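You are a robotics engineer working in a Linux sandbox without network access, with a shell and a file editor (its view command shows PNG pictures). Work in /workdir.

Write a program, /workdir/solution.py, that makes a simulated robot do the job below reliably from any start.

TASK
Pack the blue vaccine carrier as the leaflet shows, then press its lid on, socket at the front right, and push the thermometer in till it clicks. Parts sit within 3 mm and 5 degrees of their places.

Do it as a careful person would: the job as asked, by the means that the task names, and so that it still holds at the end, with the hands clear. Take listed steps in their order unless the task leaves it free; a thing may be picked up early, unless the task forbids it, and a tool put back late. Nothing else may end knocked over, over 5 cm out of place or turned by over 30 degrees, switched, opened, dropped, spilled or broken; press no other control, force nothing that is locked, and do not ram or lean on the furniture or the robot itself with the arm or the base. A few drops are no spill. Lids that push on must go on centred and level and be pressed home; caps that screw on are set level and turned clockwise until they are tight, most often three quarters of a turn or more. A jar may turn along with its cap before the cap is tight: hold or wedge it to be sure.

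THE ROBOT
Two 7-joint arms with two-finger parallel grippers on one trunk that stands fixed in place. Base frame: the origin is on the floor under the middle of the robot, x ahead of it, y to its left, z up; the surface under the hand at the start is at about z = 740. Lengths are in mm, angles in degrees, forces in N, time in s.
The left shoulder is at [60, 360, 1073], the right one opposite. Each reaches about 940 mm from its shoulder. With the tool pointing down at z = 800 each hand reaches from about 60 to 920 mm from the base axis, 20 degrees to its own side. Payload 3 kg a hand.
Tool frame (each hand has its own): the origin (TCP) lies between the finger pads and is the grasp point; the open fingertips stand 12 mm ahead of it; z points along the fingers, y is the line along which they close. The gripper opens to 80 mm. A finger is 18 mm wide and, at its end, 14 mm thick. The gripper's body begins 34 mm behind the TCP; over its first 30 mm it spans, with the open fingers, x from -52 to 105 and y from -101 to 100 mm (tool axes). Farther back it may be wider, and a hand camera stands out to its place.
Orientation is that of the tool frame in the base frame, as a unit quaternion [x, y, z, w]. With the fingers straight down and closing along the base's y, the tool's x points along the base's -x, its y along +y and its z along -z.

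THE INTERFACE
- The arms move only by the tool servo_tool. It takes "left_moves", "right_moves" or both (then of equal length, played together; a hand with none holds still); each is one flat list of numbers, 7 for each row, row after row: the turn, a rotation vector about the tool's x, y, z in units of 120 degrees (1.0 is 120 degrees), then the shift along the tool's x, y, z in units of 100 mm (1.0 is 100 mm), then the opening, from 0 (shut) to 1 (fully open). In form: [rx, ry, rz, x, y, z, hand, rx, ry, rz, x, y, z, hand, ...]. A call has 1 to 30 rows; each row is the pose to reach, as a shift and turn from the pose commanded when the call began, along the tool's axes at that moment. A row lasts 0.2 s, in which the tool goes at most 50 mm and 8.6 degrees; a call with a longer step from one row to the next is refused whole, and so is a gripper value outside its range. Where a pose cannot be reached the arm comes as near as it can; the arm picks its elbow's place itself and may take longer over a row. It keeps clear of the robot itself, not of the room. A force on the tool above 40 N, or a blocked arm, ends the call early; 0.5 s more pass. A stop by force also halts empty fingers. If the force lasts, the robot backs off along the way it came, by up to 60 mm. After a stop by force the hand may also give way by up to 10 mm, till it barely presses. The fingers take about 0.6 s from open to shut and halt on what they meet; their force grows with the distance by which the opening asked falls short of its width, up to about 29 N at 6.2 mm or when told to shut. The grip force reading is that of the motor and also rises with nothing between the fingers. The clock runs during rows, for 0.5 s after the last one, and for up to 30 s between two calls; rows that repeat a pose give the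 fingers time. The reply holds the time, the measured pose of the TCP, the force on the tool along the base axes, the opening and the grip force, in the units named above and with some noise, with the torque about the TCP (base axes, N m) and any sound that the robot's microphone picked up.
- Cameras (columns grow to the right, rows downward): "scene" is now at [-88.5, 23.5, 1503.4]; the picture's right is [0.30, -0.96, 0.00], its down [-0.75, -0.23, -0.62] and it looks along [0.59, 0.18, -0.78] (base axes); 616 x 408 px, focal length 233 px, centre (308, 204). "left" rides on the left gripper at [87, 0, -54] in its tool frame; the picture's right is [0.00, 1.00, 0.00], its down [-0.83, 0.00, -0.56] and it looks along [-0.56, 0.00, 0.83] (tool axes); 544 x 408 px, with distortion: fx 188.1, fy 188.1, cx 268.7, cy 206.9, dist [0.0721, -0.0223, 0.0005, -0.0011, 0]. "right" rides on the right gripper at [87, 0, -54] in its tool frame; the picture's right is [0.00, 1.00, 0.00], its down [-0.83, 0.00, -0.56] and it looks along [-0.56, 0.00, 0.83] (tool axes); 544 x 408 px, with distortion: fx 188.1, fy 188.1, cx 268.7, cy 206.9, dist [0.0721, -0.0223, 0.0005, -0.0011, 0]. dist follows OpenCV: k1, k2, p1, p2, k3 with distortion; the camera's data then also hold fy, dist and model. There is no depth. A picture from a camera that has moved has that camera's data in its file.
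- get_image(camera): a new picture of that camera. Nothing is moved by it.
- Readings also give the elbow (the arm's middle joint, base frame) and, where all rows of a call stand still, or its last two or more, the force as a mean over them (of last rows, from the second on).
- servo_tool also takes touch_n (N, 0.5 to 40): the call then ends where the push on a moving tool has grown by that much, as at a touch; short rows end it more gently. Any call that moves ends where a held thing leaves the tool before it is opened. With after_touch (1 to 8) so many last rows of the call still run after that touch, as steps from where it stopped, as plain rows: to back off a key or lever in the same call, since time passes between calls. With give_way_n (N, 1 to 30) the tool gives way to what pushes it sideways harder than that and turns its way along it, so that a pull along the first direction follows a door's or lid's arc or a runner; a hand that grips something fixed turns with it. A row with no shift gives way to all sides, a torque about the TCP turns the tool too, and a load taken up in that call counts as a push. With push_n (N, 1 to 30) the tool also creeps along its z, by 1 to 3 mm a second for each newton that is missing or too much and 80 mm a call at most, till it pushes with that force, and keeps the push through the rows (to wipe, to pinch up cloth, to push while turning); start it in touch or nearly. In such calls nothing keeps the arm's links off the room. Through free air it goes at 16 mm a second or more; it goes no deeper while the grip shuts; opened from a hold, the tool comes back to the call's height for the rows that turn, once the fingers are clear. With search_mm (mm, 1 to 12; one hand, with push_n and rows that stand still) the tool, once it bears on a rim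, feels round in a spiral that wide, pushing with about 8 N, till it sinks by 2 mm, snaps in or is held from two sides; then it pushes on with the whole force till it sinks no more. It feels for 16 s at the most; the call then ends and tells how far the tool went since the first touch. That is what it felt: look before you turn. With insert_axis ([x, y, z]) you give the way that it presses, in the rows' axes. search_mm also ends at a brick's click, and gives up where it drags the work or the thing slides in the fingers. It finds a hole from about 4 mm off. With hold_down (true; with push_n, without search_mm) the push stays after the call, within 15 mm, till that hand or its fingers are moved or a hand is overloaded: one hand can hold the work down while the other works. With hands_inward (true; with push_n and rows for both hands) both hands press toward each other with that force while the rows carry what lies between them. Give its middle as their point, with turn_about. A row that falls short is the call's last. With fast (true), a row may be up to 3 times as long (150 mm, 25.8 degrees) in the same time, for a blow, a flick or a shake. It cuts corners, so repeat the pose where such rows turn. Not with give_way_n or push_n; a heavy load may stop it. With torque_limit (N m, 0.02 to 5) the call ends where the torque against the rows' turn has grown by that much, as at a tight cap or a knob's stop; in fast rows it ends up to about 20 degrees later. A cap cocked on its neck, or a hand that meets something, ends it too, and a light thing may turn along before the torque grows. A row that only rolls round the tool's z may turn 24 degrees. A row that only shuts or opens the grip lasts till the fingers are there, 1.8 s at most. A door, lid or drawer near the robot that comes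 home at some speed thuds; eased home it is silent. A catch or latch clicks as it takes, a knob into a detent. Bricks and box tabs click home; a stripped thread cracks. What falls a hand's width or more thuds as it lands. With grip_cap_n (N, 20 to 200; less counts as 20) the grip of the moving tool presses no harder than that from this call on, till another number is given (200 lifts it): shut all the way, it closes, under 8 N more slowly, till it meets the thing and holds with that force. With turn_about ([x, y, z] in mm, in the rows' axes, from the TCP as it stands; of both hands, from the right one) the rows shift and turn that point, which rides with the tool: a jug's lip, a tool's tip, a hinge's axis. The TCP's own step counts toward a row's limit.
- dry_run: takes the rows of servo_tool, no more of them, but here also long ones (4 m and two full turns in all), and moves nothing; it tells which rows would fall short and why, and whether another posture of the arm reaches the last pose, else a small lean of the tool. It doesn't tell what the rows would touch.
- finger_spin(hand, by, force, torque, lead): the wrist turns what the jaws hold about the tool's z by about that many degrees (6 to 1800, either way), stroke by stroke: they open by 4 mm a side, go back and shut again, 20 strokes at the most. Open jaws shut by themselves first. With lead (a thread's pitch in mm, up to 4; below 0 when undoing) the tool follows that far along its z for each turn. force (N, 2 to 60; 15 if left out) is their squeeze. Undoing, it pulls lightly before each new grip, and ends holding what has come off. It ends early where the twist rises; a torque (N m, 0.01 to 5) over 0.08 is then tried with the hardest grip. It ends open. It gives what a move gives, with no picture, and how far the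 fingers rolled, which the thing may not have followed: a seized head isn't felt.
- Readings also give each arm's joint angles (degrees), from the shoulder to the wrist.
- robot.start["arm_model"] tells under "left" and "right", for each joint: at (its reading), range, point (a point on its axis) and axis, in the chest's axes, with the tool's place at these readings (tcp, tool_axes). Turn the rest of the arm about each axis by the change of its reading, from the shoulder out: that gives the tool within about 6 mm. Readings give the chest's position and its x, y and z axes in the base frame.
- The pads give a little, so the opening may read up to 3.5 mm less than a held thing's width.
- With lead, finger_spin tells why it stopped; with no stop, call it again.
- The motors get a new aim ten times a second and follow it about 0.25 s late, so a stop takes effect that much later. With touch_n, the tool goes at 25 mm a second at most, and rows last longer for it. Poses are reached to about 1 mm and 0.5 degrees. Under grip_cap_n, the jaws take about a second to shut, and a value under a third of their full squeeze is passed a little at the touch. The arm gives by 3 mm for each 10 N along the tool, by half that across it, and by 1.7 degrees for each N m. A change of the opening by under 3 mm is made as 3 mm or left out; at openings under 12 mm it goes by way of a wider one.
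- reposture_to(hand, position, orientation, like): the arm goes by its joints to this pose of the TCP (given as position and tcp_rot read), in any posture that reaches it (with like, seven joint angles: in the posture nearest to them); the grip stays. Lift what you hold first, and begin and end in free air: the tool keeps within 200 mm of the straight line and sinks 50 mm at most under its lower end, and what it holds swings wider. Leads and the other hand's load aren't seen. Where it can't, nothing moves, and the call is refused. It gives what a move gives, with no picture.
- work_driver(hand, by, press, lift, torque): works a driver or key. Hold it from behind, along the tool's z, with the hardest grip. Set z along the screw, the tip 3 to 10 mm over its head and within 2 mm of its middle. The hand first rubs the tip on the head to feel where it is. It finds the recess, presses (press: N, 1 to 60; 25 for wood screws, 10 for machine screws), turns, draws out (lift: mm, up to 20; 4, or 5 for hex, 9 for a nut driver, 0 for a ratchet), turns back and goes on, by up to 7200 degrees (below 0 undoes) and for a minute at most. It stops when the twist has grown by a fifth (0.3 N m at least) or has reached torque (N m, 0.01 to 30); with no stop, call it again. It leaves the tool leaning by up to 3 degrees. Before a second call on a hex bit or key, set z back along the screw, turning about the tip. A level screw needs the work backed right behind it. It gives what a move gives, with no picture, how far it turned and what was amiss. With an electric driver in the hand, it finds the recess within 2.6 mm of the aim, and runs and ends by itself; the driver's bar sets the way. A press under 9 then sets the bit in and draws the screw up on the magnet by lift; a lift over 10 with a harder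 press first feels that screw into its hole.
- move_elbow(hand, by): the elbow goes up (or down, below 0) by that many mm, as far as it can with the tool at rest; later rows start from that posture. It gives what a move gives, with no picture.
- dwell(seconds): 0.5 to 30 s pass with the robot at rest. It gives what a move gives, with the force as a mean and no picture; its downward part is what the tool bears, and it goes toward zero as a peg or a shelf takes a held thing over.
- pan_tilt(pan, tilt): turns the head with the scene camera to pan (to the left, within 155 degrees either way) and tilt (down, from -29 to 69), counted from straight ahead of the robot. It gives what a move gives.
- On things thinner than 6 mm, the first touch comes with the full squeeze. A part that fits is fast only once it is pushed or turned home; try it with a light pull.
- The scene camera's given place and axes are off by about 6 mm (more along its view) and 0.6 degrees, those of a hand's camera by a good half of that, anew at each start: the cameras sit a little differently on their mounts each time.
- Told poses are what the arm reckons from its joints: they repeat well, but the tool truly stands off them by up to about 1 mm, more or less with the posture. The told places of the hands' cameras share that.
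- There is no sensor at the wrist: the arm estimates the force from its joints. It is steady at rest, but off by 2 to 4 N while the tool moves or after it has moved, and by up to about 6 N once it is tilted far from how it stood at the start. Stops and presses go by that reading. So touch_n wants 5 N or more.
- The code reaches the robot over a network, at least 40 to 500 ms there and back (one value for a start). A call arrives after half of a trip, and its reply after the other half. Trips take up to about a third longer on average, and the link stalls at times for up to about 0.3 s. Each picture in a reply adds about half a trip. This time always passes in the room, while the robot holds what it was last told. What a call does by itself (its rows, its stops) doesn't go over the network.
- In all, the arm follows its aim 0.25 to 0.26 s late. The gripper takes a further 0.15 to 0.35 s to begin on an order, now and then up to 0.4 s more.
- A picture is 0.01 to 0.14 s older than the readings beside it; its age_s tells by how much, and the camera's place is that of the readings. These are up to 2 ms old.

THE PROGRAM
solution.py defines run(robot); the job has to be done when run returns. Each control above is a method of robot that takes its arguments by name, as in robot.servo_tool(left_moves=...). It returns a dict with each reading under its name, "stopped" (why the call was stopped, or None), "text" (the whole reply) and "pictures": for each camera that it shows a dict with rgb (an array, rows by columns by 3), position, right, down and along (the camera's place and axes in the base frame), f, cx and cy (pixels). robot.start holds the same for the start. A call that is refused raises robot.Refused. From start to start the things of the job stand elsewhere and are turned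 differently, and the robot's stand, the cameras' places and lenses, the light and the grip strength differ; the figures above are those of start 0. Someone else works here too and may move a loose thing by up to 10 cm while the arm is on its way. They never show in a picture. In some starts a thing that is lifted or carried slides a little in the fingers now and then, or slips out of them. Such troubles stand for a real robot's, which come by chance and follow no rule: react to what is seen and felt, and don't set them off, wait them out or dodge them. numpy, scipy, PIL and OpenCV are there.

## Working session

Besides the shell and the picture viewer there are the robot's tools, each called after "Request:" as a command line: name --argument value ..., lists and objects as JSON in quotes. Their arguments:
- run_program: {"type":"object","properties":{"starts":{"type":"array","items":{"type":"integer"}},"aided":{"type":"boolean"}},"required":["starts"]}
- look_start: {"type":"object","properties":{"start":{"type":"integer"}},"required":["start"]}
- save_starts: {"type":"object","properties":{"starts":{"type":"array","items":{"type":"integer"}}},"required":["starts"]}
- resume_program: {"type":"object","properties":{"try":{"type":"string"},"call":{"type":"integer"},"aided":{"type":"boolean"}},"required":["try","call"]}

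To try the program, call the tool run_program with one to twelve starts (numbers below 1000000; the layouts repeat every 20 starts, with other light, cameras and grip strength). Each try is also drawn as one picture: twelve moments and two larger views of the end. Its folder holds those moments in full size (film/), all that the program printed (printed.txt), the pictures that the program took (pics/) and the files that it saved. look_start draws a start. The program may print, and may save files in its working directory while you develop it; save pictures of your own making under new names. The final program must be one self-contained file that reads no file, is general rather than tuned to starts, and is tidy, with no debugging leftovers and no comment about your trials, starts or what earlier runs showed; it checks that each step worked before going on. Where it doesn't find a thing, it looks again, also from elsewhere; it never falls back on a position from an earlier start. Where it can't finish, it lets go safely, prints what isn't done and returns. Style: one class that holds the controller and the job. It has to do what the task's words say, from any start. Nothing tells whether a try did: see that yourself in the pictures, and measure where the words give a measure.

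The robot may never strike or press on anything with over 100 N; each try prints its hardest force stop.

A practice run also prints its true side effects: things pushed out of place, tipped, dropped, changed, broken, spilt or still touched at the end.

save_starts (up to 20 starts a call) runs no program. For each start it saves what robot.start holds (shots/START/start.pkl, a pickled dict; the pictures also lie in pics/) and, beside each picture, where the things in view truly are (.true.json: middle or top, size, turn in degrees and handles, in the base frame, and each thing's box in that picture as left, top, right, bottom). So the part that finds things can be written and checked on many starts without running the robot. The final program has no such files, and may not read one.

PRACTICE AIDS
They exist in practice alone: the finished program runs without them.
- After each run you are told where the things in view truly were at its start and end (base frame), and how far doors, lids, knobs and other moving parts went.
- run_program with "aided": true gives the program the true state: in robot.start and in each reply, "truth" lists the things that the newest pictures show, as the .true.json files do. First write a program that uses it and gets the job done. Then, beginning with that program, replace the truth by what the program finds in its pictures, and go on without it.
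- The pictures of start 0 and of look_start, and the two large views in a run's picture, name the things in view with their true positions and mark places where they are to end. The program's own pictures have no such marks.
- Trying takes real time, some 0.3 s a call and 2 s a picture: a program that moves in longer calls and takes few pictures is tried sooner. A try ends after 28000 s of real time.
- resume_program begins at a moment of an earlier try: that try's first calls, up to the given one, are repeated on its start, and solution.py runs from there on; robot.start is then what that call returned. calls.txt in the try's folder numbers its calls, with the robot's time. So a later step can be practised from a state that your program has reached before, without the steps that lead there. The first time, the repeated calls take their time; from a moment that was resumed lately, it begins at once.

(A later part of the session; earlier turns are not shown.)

```bash
cd /workdir && cat src/d_hand.py && sed -n 1,380p src/e_job.py
```

```text
# ---------------------------------------------------------------- room for the hand

def shell(x0, x1, y0, y1, z0, z1, step=6):
    """Points on the sides and the front of a box in the tool frame."""
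    axes = [np.linspace(a, b, int(np.ceil((b - a) / step)) + 1) for a, b in ((x0, x1), (y0, y1), (z0, z1))]
    points = np.stack(np.meshgrid(*axes), -1).reshape(-1, 3)
    return points[np.isin(points[:, 0], (x0, x1)) | np.isin(points[:, 1], (y0, y1)) | (points[:, 2] == z1)]


BODY = np.vstack([shell(-19, 19, -101, 101, -60, -34.5), shell(-32, 32, -103, 103, -130, -60, 10),
                  shell(-54, -30, -17, 17, -92, -46), shell(76, 118, -22, 22, -92, -47),
                  shell(30, 76, -15, 15, -100, -65, 10), shell(-50, 50, -50, 50, -250, -125, 14)])
FINGER = np.vstack([shell(-9, 9, 0, 14, -6, 12, 4), shell(-10.5, 10.5, 4, 26, -34, -6, 4)])
WRIST = np.vstack([drum(radius, z, z)[::6] for radius, z in ((25, -70), (55, -50), (75, -15))])
MAP_CORNER, MAP_SIZE = np.array([0.0, -900.0]), (1400, 1900)


def hand_points(opening):
    finger = FINGER + (0, opening / 2, 0)
    return np.vstack([BODY, finger, finger * (1, -1, 1)])


def height_map(things, margin):
    heights = np.full(MAP_SIZE[::-1], TRAY, np.float32)
    solids = [apply(pose, solid) for kind, pose in things for solid in SOLIDS[kind]]
    for solid in sorted(solids, key=lambda points: points[:, 2].max()):
        footprint = cv2.convexHull(np.round(solid[:, :2] - MAP_CORNER).astype(np.int32))
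        cv2.fillConvexPoly(heights, footprint, float(solid[:, 2].max()))
    return cv2.dilate(heights, cv2.getStructuringElement(cv2.MORPH_ELLIPSE, (2 * margin + 1,) * 2))


def headroom(heights, points):
    cells = np.clip(np.round(points[:, :2] - MAP_CORNER).astype(int), 0, np.subtract(MAP_SIZE, 1))
    return float((points[:, 2] - heights[cells[:, 1], cells[:, 0]]).min())


# ---------------------------------------------------------------- the job

NAMES = {'pack': 'ice pack', 'rack': 'vial rack', 'vial': 'vial', 'foam': 'foam pad', 'lid': 'lid', 'dial': 'thermometer'}
SIDES = {'left': 1, 'right': -1}
OTHER = {'left': 'right', 'right': 'left'}
PRESSED = ('lid', 'dial')
USUAL_HAND = {'pack': 'left', 'lid': 'left', 'rack': 'right', 'vial': 'right', 'foam': 'right', 'dial': 'right'}

# Places in the carrier's frame (x away from the robot), as the leaflet shows them.
PLACES = {'pack': [upright(rot('z', yaw) @ (65.2, 0, 19.5), yaw) for yaw in (0, 90, 180, 270)],
          'rack': [upright((0, 0, 19.5))], 'vial': [upright((*cup, 24.5)) for cup in CUPS],
          'foam': [upright((0, 0, 108), 1)], 'lid': [upright((0, 0, 125))], 'dial': [upright((*SOCKET, 160.5))]}

# Places on the lid where an ice pack can stand for a while.
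ON_LID = [upright((55, 0, 32)), upright((-55, 30, 32)), upright((0, 78, 32), 90)]

# Height of the pads' middle over the foot, width between the pads, opening to come down with.
GRIPS = {'pack': (81, 20, 44), 'rack': (79, 18, 44), 'vial': (55, 21, 34), 'foam': (25, 24, 50),
         'lid': (53, 16, 44), 'dial': (23, 46, 66)}
FALLEN_GRIPS = {'pack': 83, 'vial': 53}
# How far above its seat a thing's foot enters the narrowest part of its way.
GATES = {'pack': 40, 'rack': 40, 'vial': 0, 'foam': 34, 'lid': 22, 'dial': 24}
PITCHES = {'vial': (0,), 'lid': (0,), 'dial': (0, -10, -20, -30, -41, 10, 20, 30), 'fallen': range(-50, 21, 5),
           'others': (0, -6, -12, -18, -24, -30, 8, 15)}
# How far above its seat a thing may be let go where the hand is too wide for the carrier.
DROPS = {'vial': 26, 'pack': 16, 'rack': 16}

# How far a held thing may have slid, along and about the tool's axes.
SLIDES = {'pack': (1.5, 0.5, 2, 1, 1.5, 4), 'rack': (1.5, 0.5, 2, 1, 2, 4), 'vial': (0.7, 0.4, 0.5, 0.4, 0.8, 0),
          'foam': (0.7, 0, 1, 0, 0.5, 0), 'lid': (1.5, 0.4, 1.5, 0.5, 1, 0.7), 'dial': (1.2, 0.3, 1.2, 1, 2, 0)}

# How well a thing's outlines have to fit for it to count as seen in its place.
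PLAINLY_IN = {'pack': 0.2, 'rack': 0.25, 'vial': 0.42, 'foam': 0.42, 'dial': 0.25}

# Pairs of points to look at, in the carrier's frame, when searching the table.
LOOKOUTS = [('left', ((-120, 270), (10, 350))), ('right', ((-80, -290), (70, -370))),
            ('left', ((-190, 400), (70, 230))), ('right', ((-170, -410), (130, -250))),
            ('left', ((-210, 110), (-180, -20))), ('right', ((-210, -160), (-180, -30)))]

SAFE_HEIGHT, RIM = 985.0, TABLE + 137


class Packer:
    """Finds the things with the hand cameras and packs the carrier, one checked step after another."""

    def __init__(self, robot):
        self.robot, self.state = robot, robot.start
        self.aim = {hand: self.measured(hand) for hand in SIDES}
        self.opening = dict.fromkeys(SIDES, 80.0)
        self.shoulder = {hand: np.add(self.state['arm_model'][hand]['point'][0], self.state['chest position'])
                         for hand in SIDES}
        self.camera = {hand: frame(apply(inv(self.aim[hand]), self.state['pictures'][hand]['position']), CAMERA[:3, :3])
                       for hand in SIDES}
        self.mount = {hand: np.eye(4) for hand in SIDES}
        self.carrier = None
        self.loose = {kind: [] for kind in NAMES}
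        self.packed = {kind: [] for kind in NAMES}
        self.vacated = []
        self.searches = 0
        self.sounds = ''
        self.foam_grip = 17

    def note(self, *words):
        pass

    # ------------------------------------------------------------ moving the arms

    def measured(self, hand):
        return frame(self.state[hand + '_position'], Rotation.from_quat(self.state[hand + '_tcp_rot']).as_matrix())

    def wrist_yaw(self, hand, pose):
        """The tool's yaw, unwrapped within the wrist's range, and how far it is from that range's middle."""
        middle = heading(pose[:3, 3] - self.shoulder[hand]) - 45 * SIDES[hand]
        off = wrap(yaw_of(pose[:3, :3] @ DOWN) - middle)
        return middle + off, abs(off)

    def wrist(self, hand, pose):
        flange, along = apply(pose, (0, 0, -207)), pose[:3, 2]
        inward = np.cross(along, np.cross(self.shoulder[hand] - flange, along))
        return flange + 88 * inward / norm(inward)

    def strain(self, hand, pose):
        """0 for a comfortable pose, more near the arm's limits, infinite beyond them."""
        stretch, twist = norm(self.wrist(hand, pose) - self.shoulder[hand]), self.wrist_yaw(hand, pose)[1]
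        if not 198 < stretch < 702 or twist > 150:
            return np.inf
        crossing = max(0, 350 - norm((pose[:3, 3] - self.shoulder[OTHER[hand]])[:2]))
        return (max(0, stretch - 670) + 3 * max(0, 228 - stretch) + max(0, twist - 110) + crossing) / 10

    def between(self, hand, start, end, step, turn):
        """Poses along a straight line that eases in and out, turning the way that the wrist can."""
        yaws = np.array([self.wrist_yaw(hand, pose)[0] for pose in (start, end)])
        leans = np.array([turn_of(rot('z', -yaw) @ pose[:3, :3] @ DOWN) for yaw, pose in zip(yaws, (start, end))])
        shift, swing, lean = end[:3, 3] - start[:3, 3], yaws[1] - yaws[0], leans[1] - leans[0]
        count = int(1.3 * max(norm(shift) / step, (abs(swing) + norm(lean)) / turn)) + 1
        shares = np.arange(1, count + 1) / count
        return [frame(start[:3, 3] + k * shift, rot('z', yaws[0] + k * swing) @ spin(leans[0] + k * lean) @ DOWN)
                for k in shares - 0.3 * np.sin(2 * np.pi * shares) / (2 * np.pi)]

    def route(self, hand, stops, step, turn):
        return [pose for start, end in zip([self.aim[hand], *stops], stops)
                for pose in self.between(hand, start, end, step, turn)]

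    def rows(self, hand, poses):
        changes = [inv(self.aim[hand]) @ pose for pose in poses]
        return {hand + '_moves': [float(value) for change in changes for value in
                                  (*turn_of(change) / 120, *change[:3, 3] / 100, self.opening[hand] / 80)]}

    def play(self, hand, poses, **options):
        """Run through the poses; False if the arm stopped or fell short."""
        while poses:
            count = 1
            while count < min(30, len(poses)) and norm(turn_of(inv(self.aim[hand]) @ poses[count])) < 160:
                count += 1
            self.state = self.robot.servo_tool(**self.rows(hand, poses[:count]), **options)
            self.sounds += self.state.get('heard') or ''
            self.aim[hand], poses = poses[count - 1], poses[count:]
            actual = self.measured(hand)
            miss = inv(self.aim[hand]) @ actual
            if self.state['stopped'] or norm(miss[:3, 3]) > 5 or norm(turn_of(miss)) > 2:
                self.aim[hand] = actual if norm(turn_of(miss)) > 1 else frame(actual[:3, 3], self.aim[hand][:3, :3])
                return False
        return True

    def go(self, hand, *stops, step=48, **options):
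        return self.play(hand, self.route(hand, stops, step, 8) + [stops[-1]], **options)

    def travel(self, hand, end, height=SAFE_HEIGHT, step=48):
        """Up, over and down."""
        stops = [at_height(pose, height) for pose in (self.aim[hand], end) if pose[2, 3] < height - 1]
        return self.go(hand, *stops, end, step=step)

    def rise(self, hand, height=SAFE_HEIGHT):
        if self.aim[hand][2, 3] < height - 1:
            self.go(hand, at_height(self.aim[hand], height), step=25)

    def jaws(self, hand, opening):
        self.opening[hand] = opening
        self.play(hand, [self.aim[hand]] * 3)
        return self.state[hand + '_gripper_width']

    def reachable(self, hand, *stops):
        text = self.robot.dry_run(**self.rows(hand, self.route(hand, stops, 500, 90)))['text']
        if 'fall short' in text: self.why = [text[:260]]
        return 'fall short' not in text

    def straighten(self, hand):
        """Bring an arm whose elbow has swung far round back to its plain posture."""
        joints = self.state[hand + '_joint angles']
        if abs(joints[2]) < 55:
            return
        self.rise(hand, 1060)
        pose, side = self.aim[hand], SIDES[hand]
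        bearing = heading(pose[:3, 3] - self.shoulder[hand])
        like = (-side * bearing, 0, 0, joints[3], 0, joints[5], side * (self.wrist_yaw(hand, pose)[0] - bearing))
        try:
            self.state = self.robot.reposture_to(
                hand=hand, position=pose[:3, 3].tolist(), like=[float(angle) for angle in like],
                orientation=Rotation.from_matrix(pose[:3, :3]).as_quat().tolist())
            self.aim[hand] = self.measured(hand)
        except self.robot.Refused:
            self.note('reposture refused')

    def park(self, hand):
        """Take a hand out of the other one's way; False if it does not get there."""
        middle = 160 if self.carrier is None else self.carrier[1, 3]
        pose = tool((430, middle + 420, 1060) if hand == 'left' else (380, -680, 1060), -60 * SIDES[hand])
        for attempt in range(4):
            way = pose[:3, 3] - self.aim[hand][:3, 3]
            if norm(way) < 120:
                return True
            self.opening[hand] = 80
            self.rise(hand)
            if norm(way) > 400 or attempt:
                self.go(hand, frame(0.5 * way * (1, 1, 0)) @ self.aim[hand])
            self.travel(hand, pose, 1030)
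            self.straighten(hand)
        return False

    def make_way_for(self, hand):
        if not self.park(OTHER[hand]):
            raise RuntimeError(f'the {OTHER[hand]} arm does not get out of the way')

    # ------------------------------------------------------------ looking

    def snap(self, hand):
        picture = self.robot.get_image(camera=hand)['pictures'][hand]
        view = make_view(picture, self.mount[hand], self.state[hand + '_gripper_width'])
        view.tcp = view.told @ inv(self.camera[hand])
        miss = inv(self.aim[hand]) @ view.tcp
        share = 1.0 if norm(miss[:3, 3]) > 1.5 else 0.4
        self.aim[hand] = self.aim[hand] @ nudge(share * np.r_[miss[:3, 3], turn_of(miss)])
        return view

    def look(self, hand, target, yaw, lean, distance, lowest=945.0):
        """A view of a point, from as near as the arm comes to the given direction (lean from straight down)."""
        pose = tool((0, 0, 0), yaw, lean - 34)
        eye = pose @ CAMERA
        pose[:3, 3] = target - distance * eye[:3, 2] - eye[:3, 3]
        pose[2, 3] = max(pose[2, 3], lowest)
        outward = (pose[:3, 3] - self.shoulder[hand]) * (1, 1, 0)
        for _ in range(20):
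            if self.strain(hand, pose) > 1.5:
                eye = frame(10 * np.sign(450 - norm(outward)) * outward / norm(outward)) @ pose @ CAMERA
                sight = apply(inv(eye), target)
                pose = eye @ frame(axes=spin(np.degrees(np.cross((0, 0, 1), sight / norm(sight))))) @ inv(CAMERA)
                pose[2, 3] = max(pose[2, 3], lowest)
        self.opening[hand] = 80
        self.travel(hand, pose, min(pose[2, 3], SAFE_HEIGHT))
        return self.snap(hand)

    def things(self, without=None):
        known = [(kind, pose) for kind in NAMES for pose in self.loose[kind] if pose is not without]
        known += [(kind, self.carrier @ pose) for kind in NAMES for pose in self.packed[kind]]
        return [('carrier', self.carrier)] + known

    def find_carrier(self, hand):
        """Search for the carrier from one place after another."""
        self.make_way_for(hand)
        for x, y in ((520, 170), (620, 60), (440, 270), (440, 40), (650, 260)):
            view = self.look(hand, (x, y, RIM), 0, 15, 260, 1060)
            for pose, _ in search([view], 'carrier', (280, 880, -200, 500), (), RESTS['carrier'])[:2]:
                quality = fit([view], 'carrier', pose, (4, 4, 5, 1, 1, 2), reaches=(6, 3, 2, 2))[1]
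                self.note('carrier?', quality, pose[:2, 3])
                if quality > 0.42:
                    self.carrier = upright((*pose[:2, 3], TABLE), wrap(yaw_of(pose), 90))
                    return True
        return False

    def calibrate_camera(self, hand):
        self.make_way_for(hand)
        target = self.carrier[:3, 3] + (0, 0, 120)
        bearing = heading(target - self.shoulder[hand])
        views = [self.look(hand, target, bearing - SIDES[hand] * turn, lean, distance) for turn, lean, distance in
                 ((-55, 15, 210), (0, 5, 170), (0, 38, 230), (55, 15, 210), (100, 30, 210))]
        mount, pose = calibrate(views, fit(views, 'carrier', self.carrier, (5, 5, 0, 0, 0, 2))[0])
        quality = fit(views, 'carrier', pose, (1, 1, 0, 0, 0, 0.5), reaches=(2, 2))[1]
        self.note('calibrated', hand, quality, mount[:3, 3], turn_of(mount))
        if quality > 0.45:
            self.mount[hand], self.carrier = mount, pose
        self.straighten(hand)
        return quality > 0.45

    def follow_carrier(self, view, cover=()):
        """Renew the carrier's pose from a view of it; once the lid is on, from the lid."""
        kind, place = ('lid', self.packed['lid'][0]) if self.packed['lid'] else ('carrier', np.eye(4))
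        inside = [thing for thing in self.things()[1:] if thing[0] != kind] + list(cover)
        guess = at_height(self.carrier, TABLE) @ place
        pose, quality = refit(view, kind, guess, (4, 4, 0.3, 0, 0, 1.5), inside)
        self.note('follow', kind, quality, (pose - self.carrier @ place)[:3, 3])
        if quality < 0.33:
            x, y = guess[:2, 3]
            found = search([view], kind, (x - 270, x + 270, y - 270, y + 270), cover, [(0, guess[2, 3])])
            if not found or found[0][1] < 0.4:
                return False
            pose = upright(found[0][0][:3, 3], yaw_of(guess) + wrap(yaw_of(found[0][0]) - yaw_of(guess), PERIOD[kind]))
        self.carrier = pose @ inv(place)
        return True

    def follow_rack(self, view, cover):
        """Refine the carrier's pose by the rack in it, so that the places for the vials lie on the cups."""
        place = PLACES['rack'][0]
        others = [thing for thing in self.things() if thing[0] != 'rack'] + cover
        pose, quality = fit([view], 'rack', at_height(self.carrier, TABLE) @ place, (1, 1, 0, 0, 0, 1), others,
                            reaches=(4, 2.5, 2, 2), stress=0)
        self.note('cups', 'rack', quality, pose, (pose - self.carrier @ place)[:3, 3])
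        if quality > 0.3:
            self.carrier = pose @ inv(place)

    def look_into_carrier(self, hand, yaw=None):
        """A view of the carrier from above in which it was found again, or None."""
        yaw = self.wrist_yaw(hand, self.aim[hand])[0] if yaw is None else yaw
        top = 165 if self.packed['lid'] else 120
        for turn, distance in ((0, 190), (35, 260), (-35, 300)):
            facing = heading(self.carrier[:3, 3] - self.shoulder[hand]) + turn if turn else yaw
            view = self.look(hand, self.carrier[:3, 3] + (0, 0, top), facing, 10, distance, 975)
            if self.follow_carrier(view):
                return view
        return None

    def find(self, *kinds, fallen=False):
        """Look for the things of these kinds that are not packed yet, from one lookout after another."""
        found = {kind: [] for kind in kinds}
        for kind in kinds:
            self.loose[kind] = []
        yaw, lean = ((0, 18), (25, 28), (-25, 12))[self.searches % 3]
        self.searches += 1
        for hand, targets in sorted(LOOKOUTS, key=lambda lookout: lookout[0] != USUAL_HAND[kinds[0]]):
            self.make_way_for(hand)
            points = apply(self.carrier, [(*target, 30) for target in targets])
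            views = [self.look(hand, point, yaw, lean, 300) for point in points]
            for kind in kinds:
                wanted = COUNT[kind] - len(self.packed[kind])
                if len(self.loose[kind]) < wanted:
                    self.loose[kind] = []
                    found[kind] = distinct(kind, found[kind] + self.spot(views, kind, points.mean(0), 325, fallen))
                    self.loose[kind] = [pose for pose, _ in found[kind][:wanted]]
            self.straighten(hand)
            if all(len(self.loose[kind]) + len(self.packed[kind]) == COUNT[kind] for kind in kinds):
                return

    def find_near(self, hand, kind, pose):
        """Look closely, from two sides and if need be from two more, for a thing that was at about this pose."""
        self.make_way_for(hand)
        point = np.append(pose[:2, 3], TRAY + 30)
        bearing = heading(point - self.shoulder[hand]) - 15 * SIDES[hand]
        views = [self.look(hand, point, bearing + turn, 22, 220) for turn in (-35, 35)]
        self.loose[kind] = [other for other in self.loose[kind] if norm((other - pose)[:2, 3]) > 130]
        wanted = COUNT[kind] - len(self.packed[kind]) - len(self.loose[kind])
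        found = self.spot(views, kind, point, 150)
        if len(found) < wanted:
            views += [self.look(hand, point, bearing + turn * SIDES[hand], -10, 260) for turn in (25, -90)]
            others = self.things() + [(kind, other) for other, _ in found]
            for lift in (0, 20):
                there = fit(views, kind, raised(pose, lift), (5, 5, 5, 4, 4, 4), others, reaches=(20, 10, 5, 2.5, 2, 2))
                self.note('there?', kind, there[1], there[0])
                found += [there] * (there[1] > 0.45)
            found = distinct(kind, found + self.spot(views, kind, point, 200, fallen=True))
        self.loose[kind] += [other for other, _ in found[:wanted]]

    def spot(self, views, kind, point, reach, fallen=False):
        """The things of a kind, other than the known ones, that the views show clearly within reach of a point."""
        x, y = point[:2]
        area = (max(x - reach, 150), min(x + reach, self.carrier[0, 3] + 330), y - reach, y + reach)
        results = search(views, kind, area, self.things(), RESTS[kind])
        if fallen and kind in FALLEN:
            others = self.things() + [(kind, pose) for pose, quality in results if quality > 0.55]
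            results = distinct(kind, results + search(views, kind, area, others, FALLEN[kind], play=1))
        self.note('search', kind, [(pose[:2, 3].round(), round(tilt_of(pose)), round(q, 2)) for pose, q in results[:6] if q > 0.3])
        return [(pose, quality) for pose, quality in results if quality > 0.42 and not self.at_carrier(pose)]

    def at_carrier(self, pose):
        return np.abs(apply(inv(self.carrier), pose[:3, 3])[:2]).max() < 105

    # ------------------------------------------------------------ planning a move

    def open_places(self, kind):
        return [place for place in PLACES[kind]
                if all(norm(place[:2, 3] - pose[:2, 3]) > 15 for pose in self.packed[kind])]

    def room(self, heights, hand, pose, points):
        """How far the hand, given by some points, and the wrist stay above the things below them."""
        return headroom(heights, np.vstack([apply(pose, points), WRIST + self.wrist(hand, pose)]))

    def plans(self, kind, pose, goals, things):
        """Ways to take a thing and set it down at one of the goals without touching other things, the best first."""
        height, width, opening = GRIPS[kind]
        near_pick, near_put = height_map(things, 5), height_map(things, 2)
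        wide, narrow = hand_points(opening), hand_points(width + 10)
        if tilt_of(pose) > 10:
            yaws = heading(pose[:3, 2]) + np.array([0, 180])
        else:
            yaws = yaw_of(pose) + {'pack': np.array([0, 180]), 'lid': np.array([90, 270]),
                                   'foam': np.arange(6, 360, 90)}.get(kind, np.arange(0, 360, 15))
        plans, rated, fallen = [], {}, kind in FALLEN and tilt_of(pose) > 10
        middle = apply(raised(pose, 3), (0, 0, FALLEN_GRIPS[kind])) if fallen else apply(pose, (0, 0, height))
        for hand, yaw, pitch in product(SIDES, yaws, PITCHES.get('fallen' if fallen else kind, PITCHES['others'])):
            pick = tool(middle, yaw, pitch) @ frame((0, 0, -3))
            held = inv(pick) @ pose
            strain = max(self.strain(hand, raised(pick, lift)) for lift in (0, 50, 130))
            if strain == np.inf or held[2, 2] > 0.1 or self.room(near_pick, hand, pick, wide) < 2:
                continue
            for goal, turn in product(goals, range(0, 360, max(PERIOD[kind], 15))):
                put = upright(goal[:3, 3], turn) @ frame(axes=goal[:3, :3]) @ inv(held)
                key = (hand, *np.round(put[:3, 3]), *np.round(put[:3, 0], 2))
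                if put[2, 2] > -0.6:
                    continue
                if key not in rated:
                    effort = max(self.strain(hand, raised(put, lift)) for lift in (0, 130))
                    drop = max(0, 1.5 - self.room(near_put, hand, put, narrow)) if effort < np.inf else 0
                    if kind == 'vial':
                        eye, mouth = raised(put @ CAMERA, drop)[:3, 3], apply(goal, [(0, 0, 25)])
                        effort += 5 * any(hidden(eye, mouth, *thing, 4.0)[0] for thing in things)
                    rated[key] = effort, drop
                effort, drop = rated[key]
                if effort == np.inf or drop > DROPS.get(kind, 0) * self.at_carrier(goal):
                    continue
                first, second = self.wrist_yaw(hand, pick)[0], self.wrist_yaw(hand, put)[0]
                cost = (strain + effort + drop / 4 + tilt_of(put @ frame(axes=DOWN)) / 12 + abs(first - second) / 90
                        + (abs(first) + abs(second)) / 240 + 3 * (hand != USUAL_HAND[kind]))
```

```bash
cd /workdir && sed -n 381,730p src/e_job.py; cat src/z_dev.py
```

```text
                plans.append(SimpleNamespace(cost=cost, kind=kind, hand=hand, pose=pose, held=held, goal=put @ held,
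                                             drop=drop, place=None))
        return sorted(plans, key=lambda plan: plan.cost)

    def first_reachable(self, plans):
        """The best of the plans whose way the arm can follow, or None."""
        refused = []
        for plan in sorted(plans, key=lambda plan: plan.cost):
            pick, put = plan.pose @ inv(plan.held), raised(plan.goal, plan.drop) @ inv(plan.held)
            if len(refused) > 30 or any(hand == plan.hand and np.allclose(pose, end, atol=0.1)
                                        for hand, pose in refused for end in (pick, put)):
                continue
            self.make_way_for(plan.hand)
            height = self.carry_height(plan)
            way = [at_height(pick, SAFE_HEIGHT), pick, at_height(pick, height), at_height(put, height), put]
            if self.reachable(plan.hand, *way):
                return plan
            refused.append((plan.hand, put if self.reachable(plan.hand, *way[:3]) else pick))
            self.note('not reachable', plan.hand, 'put' if refused[-1][1] is put else 'pick', refused[-1][1][:3, 3], refused[-1][1][:3, 2], self.why)
        return None

    def spare_places(self, kind, things, roomy=False):
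        """Level places where a thing of this kind can stand for a while or, in the roomy ones, lie."""
        hosts = ['rack', 'foam'] * (kind in ('vial', 'dial')) + [kind] * (kind != 'dial' and not roomy)
        places = [pose for host, pose in self.vacated if host in hosts]
        places += [lid @ place for lid in self.loose['lid'] for place in ON_LID[:1 if roomy else None] if kind == 'pack']
        heights = height_map(things, 3)
        return [place for place in places if headroom(heights, apply(place, np.vstack(SOLIDS[kind]))) > -5]

    def detours(self, kind, pose, places, goals):
        """Plans that bring a thing to one of these places, rated together with its way on from there to a goal."""
        things, onward, plans = self.things(pose), {}, []
        for plan in self.plans(kind, pose, places, things):
            key = tuple(np.round(apply(plan.goal, (0, 0, 50)) / 20))
            if key not in onward and len(onward) < 30:
                onward[key] = self.plans(kind, plan.goal, goals, things)
            if onward.get(key):
                plan.cost += onward[key][0].cost
                plans.append(plan)
        return plans

    def choose(self, kind):
        """A plan straight into the carrier or, if there is none, to a spare place that is on the way.

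        A fallen thing is stood up there; if that cannot be done from where it lies, it is first laid another way round.
        """
        goals = [self.carrier @ place for place in self.open_places(kind)]
        plan = self.first_reachable([plan for pose in self.loose[kind] if not self.at_carrier(pose)
                                     for plan in self.plans(kind, pose, goals, self.things(pose))[:6]])
        if plan:
            plan.place = inv(self.carrier) @ plan.goal
            return plan
        for pose in self.loose[kind]:
            standing = self.spare_places(kind, self.things(pose))
            plan = self.first_reachable(self.detours(kind, pose, standing, goals))
            if not plan and kind in FALLEN and tilt_of(pose) > 10:
                lying = [place @ upright((0, 0, 13), turn) @ frame(axes=rot('y', 90)) @ frame((0, 0, -35))
                         for place in self.spare_places(kind, self.things(pose), roomy=True) for turn in (0, 90)]
                plan = self.first_reachable(self.detours(kind, pose, lying, standing))
            if plan:
                return plan
        return None

    def carry_height(self, plan):
        """Where the tool is when the foot of what it holds clears the carrier and all that is on it."""
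        put = plan.goal @ inv(plan.held)
        return max((TABLE + 200 if self.packed['lid'] else RIM + 15) + put[2, 3] - plan.goal[2, 3], RIM + 75)

    # ------------------------------------------------------------ taking and placing

    def take(self, plan):
        """Grip a thing; False if it is not where it was last seen."""
        hand, kind = plan.hand, plan.kind
        height, width, opening = GRIPS[kind]
        others, grasp = self.things(plan.pose), inv(plan.held)
        self.opening[hand] = 80
        if not self.travel(hand, raised(plan.pose @ grasp, 70)):
            return False
        above = self.snap(hand)
        pose, quality = fit([above], kind, plan.pose, (4, 4, 1, 0, 0, 3 * (PERIOD[kind] > 1 or tilt_of(plan.pose) > 10)), others)
        self.note('above', kind, quality, pose)
        if quality < 0.42 or norm((pose - plan.pose)[:3, 3]) > 10:
            return False
        self.opening[hand] = opening
        self.go(hand, raised(pose @ grasp, 25))
        self.go(hand, pose @ grasp, step=6, touch_n=8)
        close = self.snap(hand)
        pose, _ = fit([above, close], kind, pose, (2, 2, 2, 1, 1, 2 * (PERIOD[kind] > 1 or tilt_of(pose) > 10)), others, reaches=(3, 2.5, 2, 2))
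        level = min((TABLE, TRAY), key=lambda z: abs(z - pose[2, 3]))
        if kind != 'dial' and abs(level - pose[2, 3]) < 2.5 and tilt_of(pose) < 1.5:
            pose = upright((*pose[:2, 3], level), yaw_of(pose))
            pose, _ = fit([above, close], kind, pose, (2, 2, 0, 0, 0, 2 * (PERIOD[kind] > 1)), others, reaches=(3, 2, 2))
        quality = fit([close], kind, pose, (1, 1, 1, 0, 0, 1), others, reaches=(2, 2))[1]
        miss = (pose @ grasp - close.tcp)[:3, 3]
        self.note('close', kind, quality, pose, miss)
        if quality < 0.25 or norm(miss) > 6:
            return False
        if norm(miss) > 1.5:
            self.go(hand, frame((pose @ grasp)[:3, 3], self.aim[hand][:3, :3]), step=3, touch_n=8)
        gripped = self.jaws(hand, self.foam_grip if kind == 'foam' else 0)
        held = inv(self.measured(hand)) @ pose
        held = frame(axes=spin(np.degrees(np.cross(held[:3, 2], held[:3, 2] * (1, 0, 1))))) @ held
        held[1, 3] -= apply(held, (0, 0, height))[1]
        self.note('gripped', gripped)
        if not (0.3 if kind == 'foam' else 0.8) * width < gripped < width + 3:
            self.jaws(hand, opening)
            return False
        plan.held = held
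        self.loose[kind] = [other for other in self.loose[kind] if other is not plan.pose]
        plan.pose = pose
        return True

    def holds(self, plan):
        width = GRIPS[plan.kind][1]
        return 0.3 * width < self.state[plan.hand + '_gripper_width'] < width + 3 \
            and 'left the tool' not in (self.state['stopped'] or '')

    def see_held(self, plan, view):
        """Renew how the thing sits in the fingers; gives its pose as seen. The foam is squeezed out of shape."""
        pivot = view.tcp
        if plan.kind == 'foam':
            pivot = pivot @ np.diag([1, min(1.0, (self.state[plan.hand + '_gripper_width'] + 1.1) / 24), 1, 1])
        pose, quality = refit(view, plan.kind, pivot @ plan.held, SLIDES[plan.kind], [('carrier', self.carrier)], pivot)
        before = plan.held
        if quality > 0.2:
            plan.held = inv(pivot) @ pose
        self.note('held', plan.kind, quality, view.tcp @ plan.held, (plan.held - before)[:3, 3], turn_of(plan.held @ inv(before)))
        return pose

    def align(self, plan):
        """See how the thing sits in the fingers and where the carrier is; the tool's pose for the goal, or None."""
        view = self.snap(plan.hand)
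        cover = [(plan.kind, self.see_held(plan, view))]
        if plan.place is not None:
            if plan.kind != 'lid' and view.tcp[2, 3] > RIM and not self.follow_carrier(view, cover):
                return None
            if plan.kind == 'vial':
                self.follow_rack(view, cover)
            plan.goal = self.carrier @ plan.place
        goal = plan.goal
        if PERIOD[plan.kind] == 1 and tilt_of(goal) < 10:
            goal = upright(goal[:3, 3], yaw_of(self.aim[plan.hand] @ plan.held))
        return raised(goal, plan.drop) @ inv(plan.held)

    def settle(self, plan):
        """Shift the hand sideways till the foot of what it holds stands right over the goal."""
        for _ in range(4):
            miss = (plan.goal - self.measured(plan.hand) @ plan.held)[:3, 3] * (1, 1, 0)
            self.note('settle', miss)
            if norm(miss) < 0.4:
                return
            self.play(plan.hand, [frame(0.8 * miss) @ self.aim[plan.hand]] * 2)

    def lower(self, plan):
        """Bring the held thing down to its goal; False if it met something on the way."""
        hand, kind = plan.hand, plan.kind
        for _ in range(4):
            before = plan.held
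            put = self.align(plan)
            if put is None or not self.go(hand, at_height(put, self.aim[hand][2, 3]), step=20):
                return False
            if norm((plan.held - before)[:3, 3]) < 2 and norm(turn_of(plan.held @ inv(before))) < 1.5:
                break
        if not self.go(hand, raised(put, max(0, GATES[kind] - plan.drop)), step=6, touch_n=7):
            self.note('met', self.measured(hand)[2, 3] - put[2, 3], self.state['stopped'])
            return plan.place is None and self.measured(hand)[2, 3] - put[2, 3] < 4 and self.holds(plan)
        if plan.place is not None:
            self.settle(plan)
            if kind == 'vial':
                self.align(plan)
                self.settle(plan)
                return self.holds(plan)
        put = at_height(self.aim[hand], put[2, 3])
        if kind in PRESSED and plan.place is not None:
            return self.press(plan, put)
        self.go(hand, put, step=4, touch_n=7)
        short = self.measured(hand)[2, 3] - put[2, 3]
        self.note('lowered', short, self.state['stopped'])
        return short < 4 and self.holds(plan)

    def push(self, hand, **options):
        """Push straight down, firmly."""
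        self.play(hand, [self.aim[hand]] * 15, push_n=30, insert_axis=(-self.aim[hand][2, :3]).tolist(), **options)
        self.aim[hand] = self.measured(hand)

    def press(self, plan, put):
        """Set the lid or the thermometer on its seat and push it home; False if it does not click."""
        hand, clicks = plan.hand, self.sounds.count('snap')
        self.go(hand, raised(put, -2), step=4, touch_n=8)
        short = self.measured(hand)[2, 3] - put[2, 3]
        self.note('touched', short, self.state['stopped'], self.state.get('heard'))
        if self.holds(plan) and short < (7 if plan.kind == 'lid' else 12):
            self.push(hand)
        elif self.holds(plan) and plan.kind == 'dial' and short < 22:
            self.push(hand, search_mm=5)
        self.note('pressed', self.measured(hand)[2, 3] - put[2, 3], self.state['stopped'], self.state.get('heard'), self.state[hand + '_force'])
        return self.sounds.count('snap') > clicks

    def secure(self):
        """If the lid or the thermometer was heard to come loose again, push both home with the shut fingers."""
        for kind in 2 * PRESSED:
            if self.sounds.count('snap') - self.sounds.count('pop') >= len(PRESSED):
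                return
            top = apply(self.carrier @ self.packed[kind][0], (0, 0, SOLIDS[kind][-2 if kind == 'lid' else 0][:, 2].max() + 12))
            hand, pose = min(((hand, tool(top, heading(top - self.shoulder[hand]))) for hand in SIDES),
                             key=lambda choice: self.strain(*choice))
            self.make_way_for(hand)
            self.opening[hand] = 0
            self.travel(hand, raised(pose, 20))
            self.go(hand, raised(pose, -3), step=4, touch_n=8)
            self.push(hand)
            self.note('secured', kind, self.measured(hand)[2, 3] - pose[2, 3], self.sounds)
            self.rise(hand)
        raise RuntimeError('the lid or the thermometer does not stay latched')

    def let_go(self, plan):
        self.jaws(plan.hand, GRIPS[plan.kind][1] + 10)
        self.rise(plan.hand, max(RIM + 30, self.aim[plan.hand][2, 3] + 50))

    def carry(self, plan):
        """Lift the held thing out from among its neighbours and bring it over its goal."""
        hand, height = plan.hand, self.carry_height(plan)
        if self.aim[hand][2, 3] < height - 1 and not self.go(hand, at_height(self.aim[hand], height), step=12):
            return False
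        return self.go(hand, at_height(plan.goal @ inv(plan.held), height), step=30) and self.holds(plan)

    def deliver(self, plan):
        """Set the held thing down as planned or, if it will not go in, back where it was; False if it got lost."""
        tries = 1 if plan.kind == 'foam' else 3
        for attempt in range(tries + 2):
            if attempt == tries:
                plan.goal, plan.place, plan.drop = plan.pose, None, 0
            if self.carry(plan) and self.lower(plan):
                return True
            if not self.holds(plan):
                return False
        self.go(plan.hand, at_height(self.aim[plan.hand], TRAY + 15), step=6, touch_n=7)
        return False

    def sits(self, view, kind, place):
        """A thing's pose in the carrier's frame if the view shows it in this place, else None."""
        goal = self.carrier @ place
        pose, quality = refit(view, kind, goal, (2, 2, 1, 0.5, 0.5, 2 * (PERIOD[kind] > 1)), self.things(),
                              stress=0.3 if kind == 'rack' else 0.9)
        miss = inv(goal) @ pose
        self.note('check', kind, quality, pose, miss[:3, 3], turn_of(miss))
        if quality > PLAINLY_IN[kind] and norm(miss[:3, 3]) < 3.5 and norm(turn_of(miss)) < 5:
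            return inv(self.carrier) @ pose
        return None

    def take_stock(self, hand, kind):
        """Look into the carrier and count the things of a kind that sit in their places as packed."""
        if kind == 'lid':
            self.packed[kind] = list(PLACES[kind])
            if self.look_into_carrier(hand) is None:
                self.packed[kind] = []
            return bool(self.packed[kind])
        before = len(self.packed[kind])
        for yaw in (None, heading(self.carrier[:3, 3] - self.shoulder[hand]) - 25 * SIDES[hand]):
            view = self.look_into_carrier(hand, yaw)
            if view is not None:
                poses = [self.sits(view, kind, place) for place in self.open_places(kind)]
                self.packed[kind] += [pose for pose in poses if pose is not None]
            if len(self.packed[kind]) > before:
                return True
        return False

    def move(self, plan):
        """Carry out a plan and see where the thing has ended."""
        hand, kind = plan.hand, plan.kind
        if kind == 'lid':
            self.look_into_carrier(hand, yaw_of(plan.goal @ inv(plan.held) @ frame(axes=DOWN)))
        if not self.take(plan):
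            self.note('not taken', self.state['stopped'])
            self.jaws(hand, GRIPS[kind][2])
            self.rise(hand)
            self.find_near(hand, kind, plan.pose)
            return
        delivered = self.deliver(plan)
        left_at = self.aim[hand] @ plan.held
        if kind == 'foam' and not delivered:
            self.foam_grip = max(self.foam_grip - 2, 11)
        self.note('let go', delivered, self.state['stopped'])
        self.let_go(plan)
        if tilt_of(plan.pose) < 3 and abs(plan.pose[2, 3] - TRAY) < 5:
            self.vacated.append((kind, upright(plan.pose[:3, 3], yaw_of(plan.pose))))
        may_sit = self.at_carrier(left_at) and (delivered or kind not in PRESSED)
        if not (may_sit and self.take_stock(hand, kind)):
            self.find_near(hand, kind, left_at)

    def pack(self, kind):
        """Get all things of a kind into their places; False if that does not succeed."""
        for _ in range(6 + 2 * COUNT[kind]):
            if not self.loose[kind]:
                self.find(kind, fallen=True)
            plan = self.choose(kind)
            if plan is None:
                self.loose[kind] = []
                continue
            self.note('plan', kind, plan.hand, plan.cost, plan.drop, plan.place is not None, plan.pose[:3, 3])
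            self.move(plan)
            self.straighten(plan.hand)
            if len(self.packed[kind]) == COUNT[kind]:
                return True
        return False

    def get_ready(self):
        for _ in range(3):
            if self.find_carrier('left') and all(self.calibrate_camera(hand) for hand in SIDES):
                return True
        return False

    def work(self):
        """Do the steps in the leaflet's order, as far as they succeed."""
        if not self.get_ready():
            raise RuntimeError('the carrier is not to be seen')
        for kind in NAMES:
            if kind == 'pack':
                self.find('lid', 'pack')
            elif kind == 'rack':
                self.find('rack', 'vial', 'foam', 'dial')
            elif kind == 'dial' and self.loose[kind]:
                self.find_near(USUAL_HAND[kind], kind, self.loose[kind][0])
            if not self.pack(kind):
                raise RuntimeError(f'the {NAMES[kind]} is not to be found or does not go in')
        self.secure()

    def run(self):
        try:
            self.work()
            print('The carrier is packed and shut, and the thermometer is in its socket.')
        except (RuntimeError, self.robot.Refused) as trouble:
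            undone = [f'{COUNT[kind] - len(self.packed[kind])} x {name}' for kind, name in NAMES.items()
                      if len(self.packed[kind]) < COUNT[kind]]
            print(f'Stopped, as {trouble}. Not in place: {", ".join(undone)}.')
        for hand in SIDES:
            self.park(hand)


def run(robot):
    Packer(robot).run()


# ---- development wrapper (not in the final program)
import pickle, sys, time
np.set_printoptions(precision=1, suppress=True, linewidth=200)
TNAMES={'insulated carrier':'carrier','ice pack':'pack','vial rack':'rack','vaccine vial':'vial','foam pad':'foam','carrier lid':'lid','dial thermometer':'dial'}
HALF={'pack':43,'rack':41,'vial':27,'foam':16,'lid':32,'dial':14.5,'carrier':68.5}
class Spy:
    def __init__(s,robot): s.r=robot; s.last=None; s.log=open('log.txt','w'); s.arm=open('arm.txt','w')
    def __getattr__(s,k): return getattr(s.r,k)
    def get_image(s,**kw): s.last=s.r.get_image(**kw); return s.last
    def servo_tool(s,**kw):
        r=s.r.servo_tool(**kw)
        if r.get('heard') or (r['stopped'] and 'changed by as much' not in r['stopped']): print(f"   [{r['clock']:.0f}] EVENT",r.get('heard'),(r['stopped'] or '')[:150],r[('left' if 'left_moves' in kw else 'right')+'_position'],file=s.log,flush=True)
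        h='left' if 'left_moves' in kw else 'right'; print(f"{r['clock']:.1f} {h} tcp",np.round(r[h+'_position']),'elbow',np.round(r[h+'_elbow']),'j',np.round(r[h+'_joint angles']),sys._getframe(2).f_code.co_name,sys._getframe(3).f_code.co_name,sys._getframe(4).f_code.co_name,file=s.arm,flush=True)
        return r
    def reposture_to(s,**kw):
        try: r=s.r.reposture_to(**kw)
        except s.r.Refused as e: print('REFUSED',str(e)[:200],file=s.log,flush=True); raise
        h=kw['hand']; print(f"{r['clock']:.1f} {h} tcp",np.round(r[h+'_position']),'elbow',np.round(r[h+'_elbow']),'j',np.round(r[h+'_joint angles']),'REPOSTURE',r['stopped'],file=s.arm,flush=True); return r
class Dev(Packer):
    n=0
    def snap(s,hand):
        v=super().snap(hand); r=s.robot.last; f=sys._getframe(1); tag=f.f_code.co_name
        if tag=='look': tag=f.f_back.f_code.co_name; tag=f.f_back.f_back.f_code.co_name if tag.startswith('<') else tag
        if 'plan' in f.f_locals: tag=f.f_locals['plan'].kind+'_'+(tag if tag!='take' else 'at' if 'above' in f.f_locals else 'pre')
        p=dict(r['pictures'][hand]); p.update(truth=r.get('truth',[]),tag=tag,hand=hand,tcp=v.tcp,width=s.state[hand+'_gripper_width'],mount=s.mount[hand],carrier=s.carrier,things=s.things() if s.carrier is not None else [])
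        if 'plan' in f.f_locals: p['plan']=dict(vars(f.f_locals['plan']))
        p['rgb']=cv2.imencode('.png',p['rgb'])[1]; s.n+=1; pickle.dump(p,open(f'p{s.n:03d}_{tag}.pkl','wb')); return v
    def note(s,*words):
        out=[]; kind=next((w for w in words if isinstance(w,str) and w in HALF),None)
        for w in words:
            if isinstance(w,np.ndarray) and w.shape==(4,4):
                c=apply(w,(0,0,HALF[kind])); ts=[t for t in s.robot.last.get('truth',[]) if TNAMES.get(t['name'])==kind]
                if ts:
                    t=min(ts,key=lambda t:norm(t['centre']-c)); w=f"err{c-t['centre']} yaw {wrap(yaw_of(w)-t['yaw']-90,PERIOD[kind]) if PERIOD[kind]>1 else 0:.1f} tilt {tilt_of(w):.0f}/{t['tilt']}"
                else: w=f'at{c} tilt {tilt_of(w):.0f}'
            elif isinstance(w,float): w=round(float(w),2)
            elif isinstance(w,str): w=w[:60]
            out.append(str(w).replace('array',''))
        print(f"[{s.state['clock']:.0f}] p{s.n}",*out,file=s.robot.log,flush=True)
    def let_go(s,plan):
        if plan.kind=='vial' and plan.place is not None:
            r=s.robot.get_image(camera=plan.hand); v=[t for t in r.get('truth',[]) if t['name']=='vaccine vial']; k=[t for t in r.get('truth',[]) if t['name']=='vial rack']
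            if v and k:
                t=min(v,key=lambda t:norm(np.array(t['centre'])-s.aim[plan.hand][:3,3])); cups=apply(upright(k[0]['centre'],yaw_of(s.carrier)),[(*c,0) for c in CUPS]); c=min(cups,key=lambda c:norm(c[:2]-t['centre'][:2]))
                d=np.array(t['centre'])-c; s.note('RELEASE tool',(d*(1,1,0))@s.aim[plan.hand][:3,:3],'z',t['centre'][2],'tilt',t['tilt'],'tcp z',s.state[plan.hand+'_position'][2],'yaw',round(yaw_of(s.aim[plan.hand]@frame(axes=DOWN))))
        super().let_go(plan)
    tipped=0
    def carry(s,plan):
        if plan.kind==SAB and s.tipped<2 and tilt_of(plan.pose)<5 and plan.place is not None and len(s.packed[SAB])==2*s.tipped:
            s.tipped+=1; h=plan.hand; rng=np.random.default_rng(int(s.state['clock']*10)); sign=rng.choice([-1,1])
            s.go(h,raised(s.aim[h],25),step=12); t=s.aim[h]@frame(axes=rot('y',sign*(22 if SAB=='pack' else 35)))
            if SAB=='vial': t=frame(t[:3,3],rot('z',rng.uniform(-30,30))@t[:3,:3])
            s.go(h,t); s.go(h,raised(t,-15),step=6,touch_n=6); s.jaws(h,44); s.play(h,[s.aim[h]]*3); s.state['stopped']='TIPPED: the held thing left the tool'; s.note('TIPPED',sign); return False
        return super().carry(plan)
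    def pack(s,kind):
        if SAB=='vial' and kind=='pack': s.packed[kind]=list(PLACES[kind]); return True
        if SAB and list(NAMES).index(kind)>list(NAMES).index(SAB): raise RuntimeError('the test is over')
        return super().pack(kind)
def run(robot):
    t=time.process_time(); d=Dev(Spy(robot)); d.run(); print('clock',d.state['clock'],'pictures',d.n,'cpu',round(time.process_time()-t))
```

```bash
cd /workdir && ls; cat t44.py; cat ev.sh; ls -d runs/* 2>/dev/null | tail -5
```

```text
__pycache__
aided1.py
aided2.py
build.py
cal.pkl
calib.py
core0.py
dev.py
e1.py
e2.py
ed.py
ev.sh
exp.py
geo.py
good_014.py
mont.py
mounts.pkl
o1.txt
o2.txt
pics
plan_test.py
runs
shots
show.py
solution.py
src
src_014
start0
t1.py
t10.py
t11.py
t12.py
t13.py
t14.py
t15.py
t16.py
t17.py
t18.py
t2.py
t20.py
t21.py
t22.py
t23.py
t24.py
t25.py
t26.py
t27.py
t28.py
t29.py
t3.py
t30.py
t31.py
t32.py
t33.py
t34.py
t35.py
t36.py
t37.py
t38.py
t39.py
t4.py
t40.py
t41.py
t42.py
t43.py
t44.py
t5.py
t6.py
t7.py
t8.py
t9.py
tools_show.py
tune.py
vt.py
from plan_test import *
import time
rng=np.random.default_rng(0); kind=sys.argv[1]; tot=[0,0]
for s in range(20):
    out=[]
    for trial in range(4):
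        P=world(s)
        if kind=='vial':
            P.loose['pack']=[]; P.packed['pack']=list(PLACES['pack']); P.vacated.append(('rack',P.loose['rack'].pop())); P.packed['rack']=list(PLACES['rack'])
        if len(P.loose[kind])<4: continue
        p=P.loose[kind][trial]; P.vacated.append((kind,p)); rest=[o for o in P.loose[kind] if o is not p]
        # the others are packed first
        P.loose[kind]=[]; P.vacated+=[(kind,o) for o in rest]; free=rng.integers(4); P.packed[kind]=[pl for i,pl in enumerate(PLACES[kind]) if i!=free]
        H=height_map(P.things(),1)
        for _ in range(200):
            if kind=='vial': q=upright(p[:3,3]+(*rng.normal(size=2)*20,12.3),rng.uniform(0,360))@frame(axes=rot('y',90))
            else:
                t=rng.choice([40,60,90,90,100]); q=p@upright((0,0,0),rng.choice([0,180])+rng.normal()*10)@frame((13.5+rng.normal()*5,0,9*(t>90)),rot('y',t))@frame((-13.5,0,0))
            pts=apply(q,np.vstack(SOLIDS[kind])); hr=headroom(H,pts)
            if hr>-6 and (kind=='vial' or t>=90 or headroom(H,apply(q,[(13.5,0,z) for z in range(20,70,4)]))<12): break
        else: out.append('-'); continue
        P.loose[kind]=[q]; t0=time.time(); pl=P.choose(kind); tot[1]+=1; tot[0]+=pl is not None
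        out.append(f"[{tilt_of(q):.0f}>{heading(q[:3,2]):.0f} "+('NONE' if pl is None else f"{pl.hand[0]}{pl.cost:.0f} {tilt_of(q@inv(pl.held)@frame(axes=DOWN)):.0f}/{tilt_of(pl.goal@inv(pl.held)@frame(axes=DOWN)):.0f}{'' if pl.place is None else ' direct'}{' lie' if tilt_of(pl.goal)>10 else ''}")+f" {time.time()-t0:.0f}s]")
    print(s,*out,flush=True)
print(tot)
#!/bin/bash
# anomalies in a run
for d in runs/$1_*; do echo "== $d"; grep -E "EVENT|REFUSED| met |let go False|not taken|not reach|lowered ([4-9]|[1-9][0-9])" $d/log.txt | grep -v "EVENT snap" | sed -e 's/; the commanded pose is now the measured one//' -e 's/stopped in row/row/' -e 's/(the readings are from after the stop)//' | cut -c1-150 | uniq | head -${2:-12}; done
runs/015_start45
runs/015_start48
runs/016_start41
runs/016_start42
runs/016_start50
```

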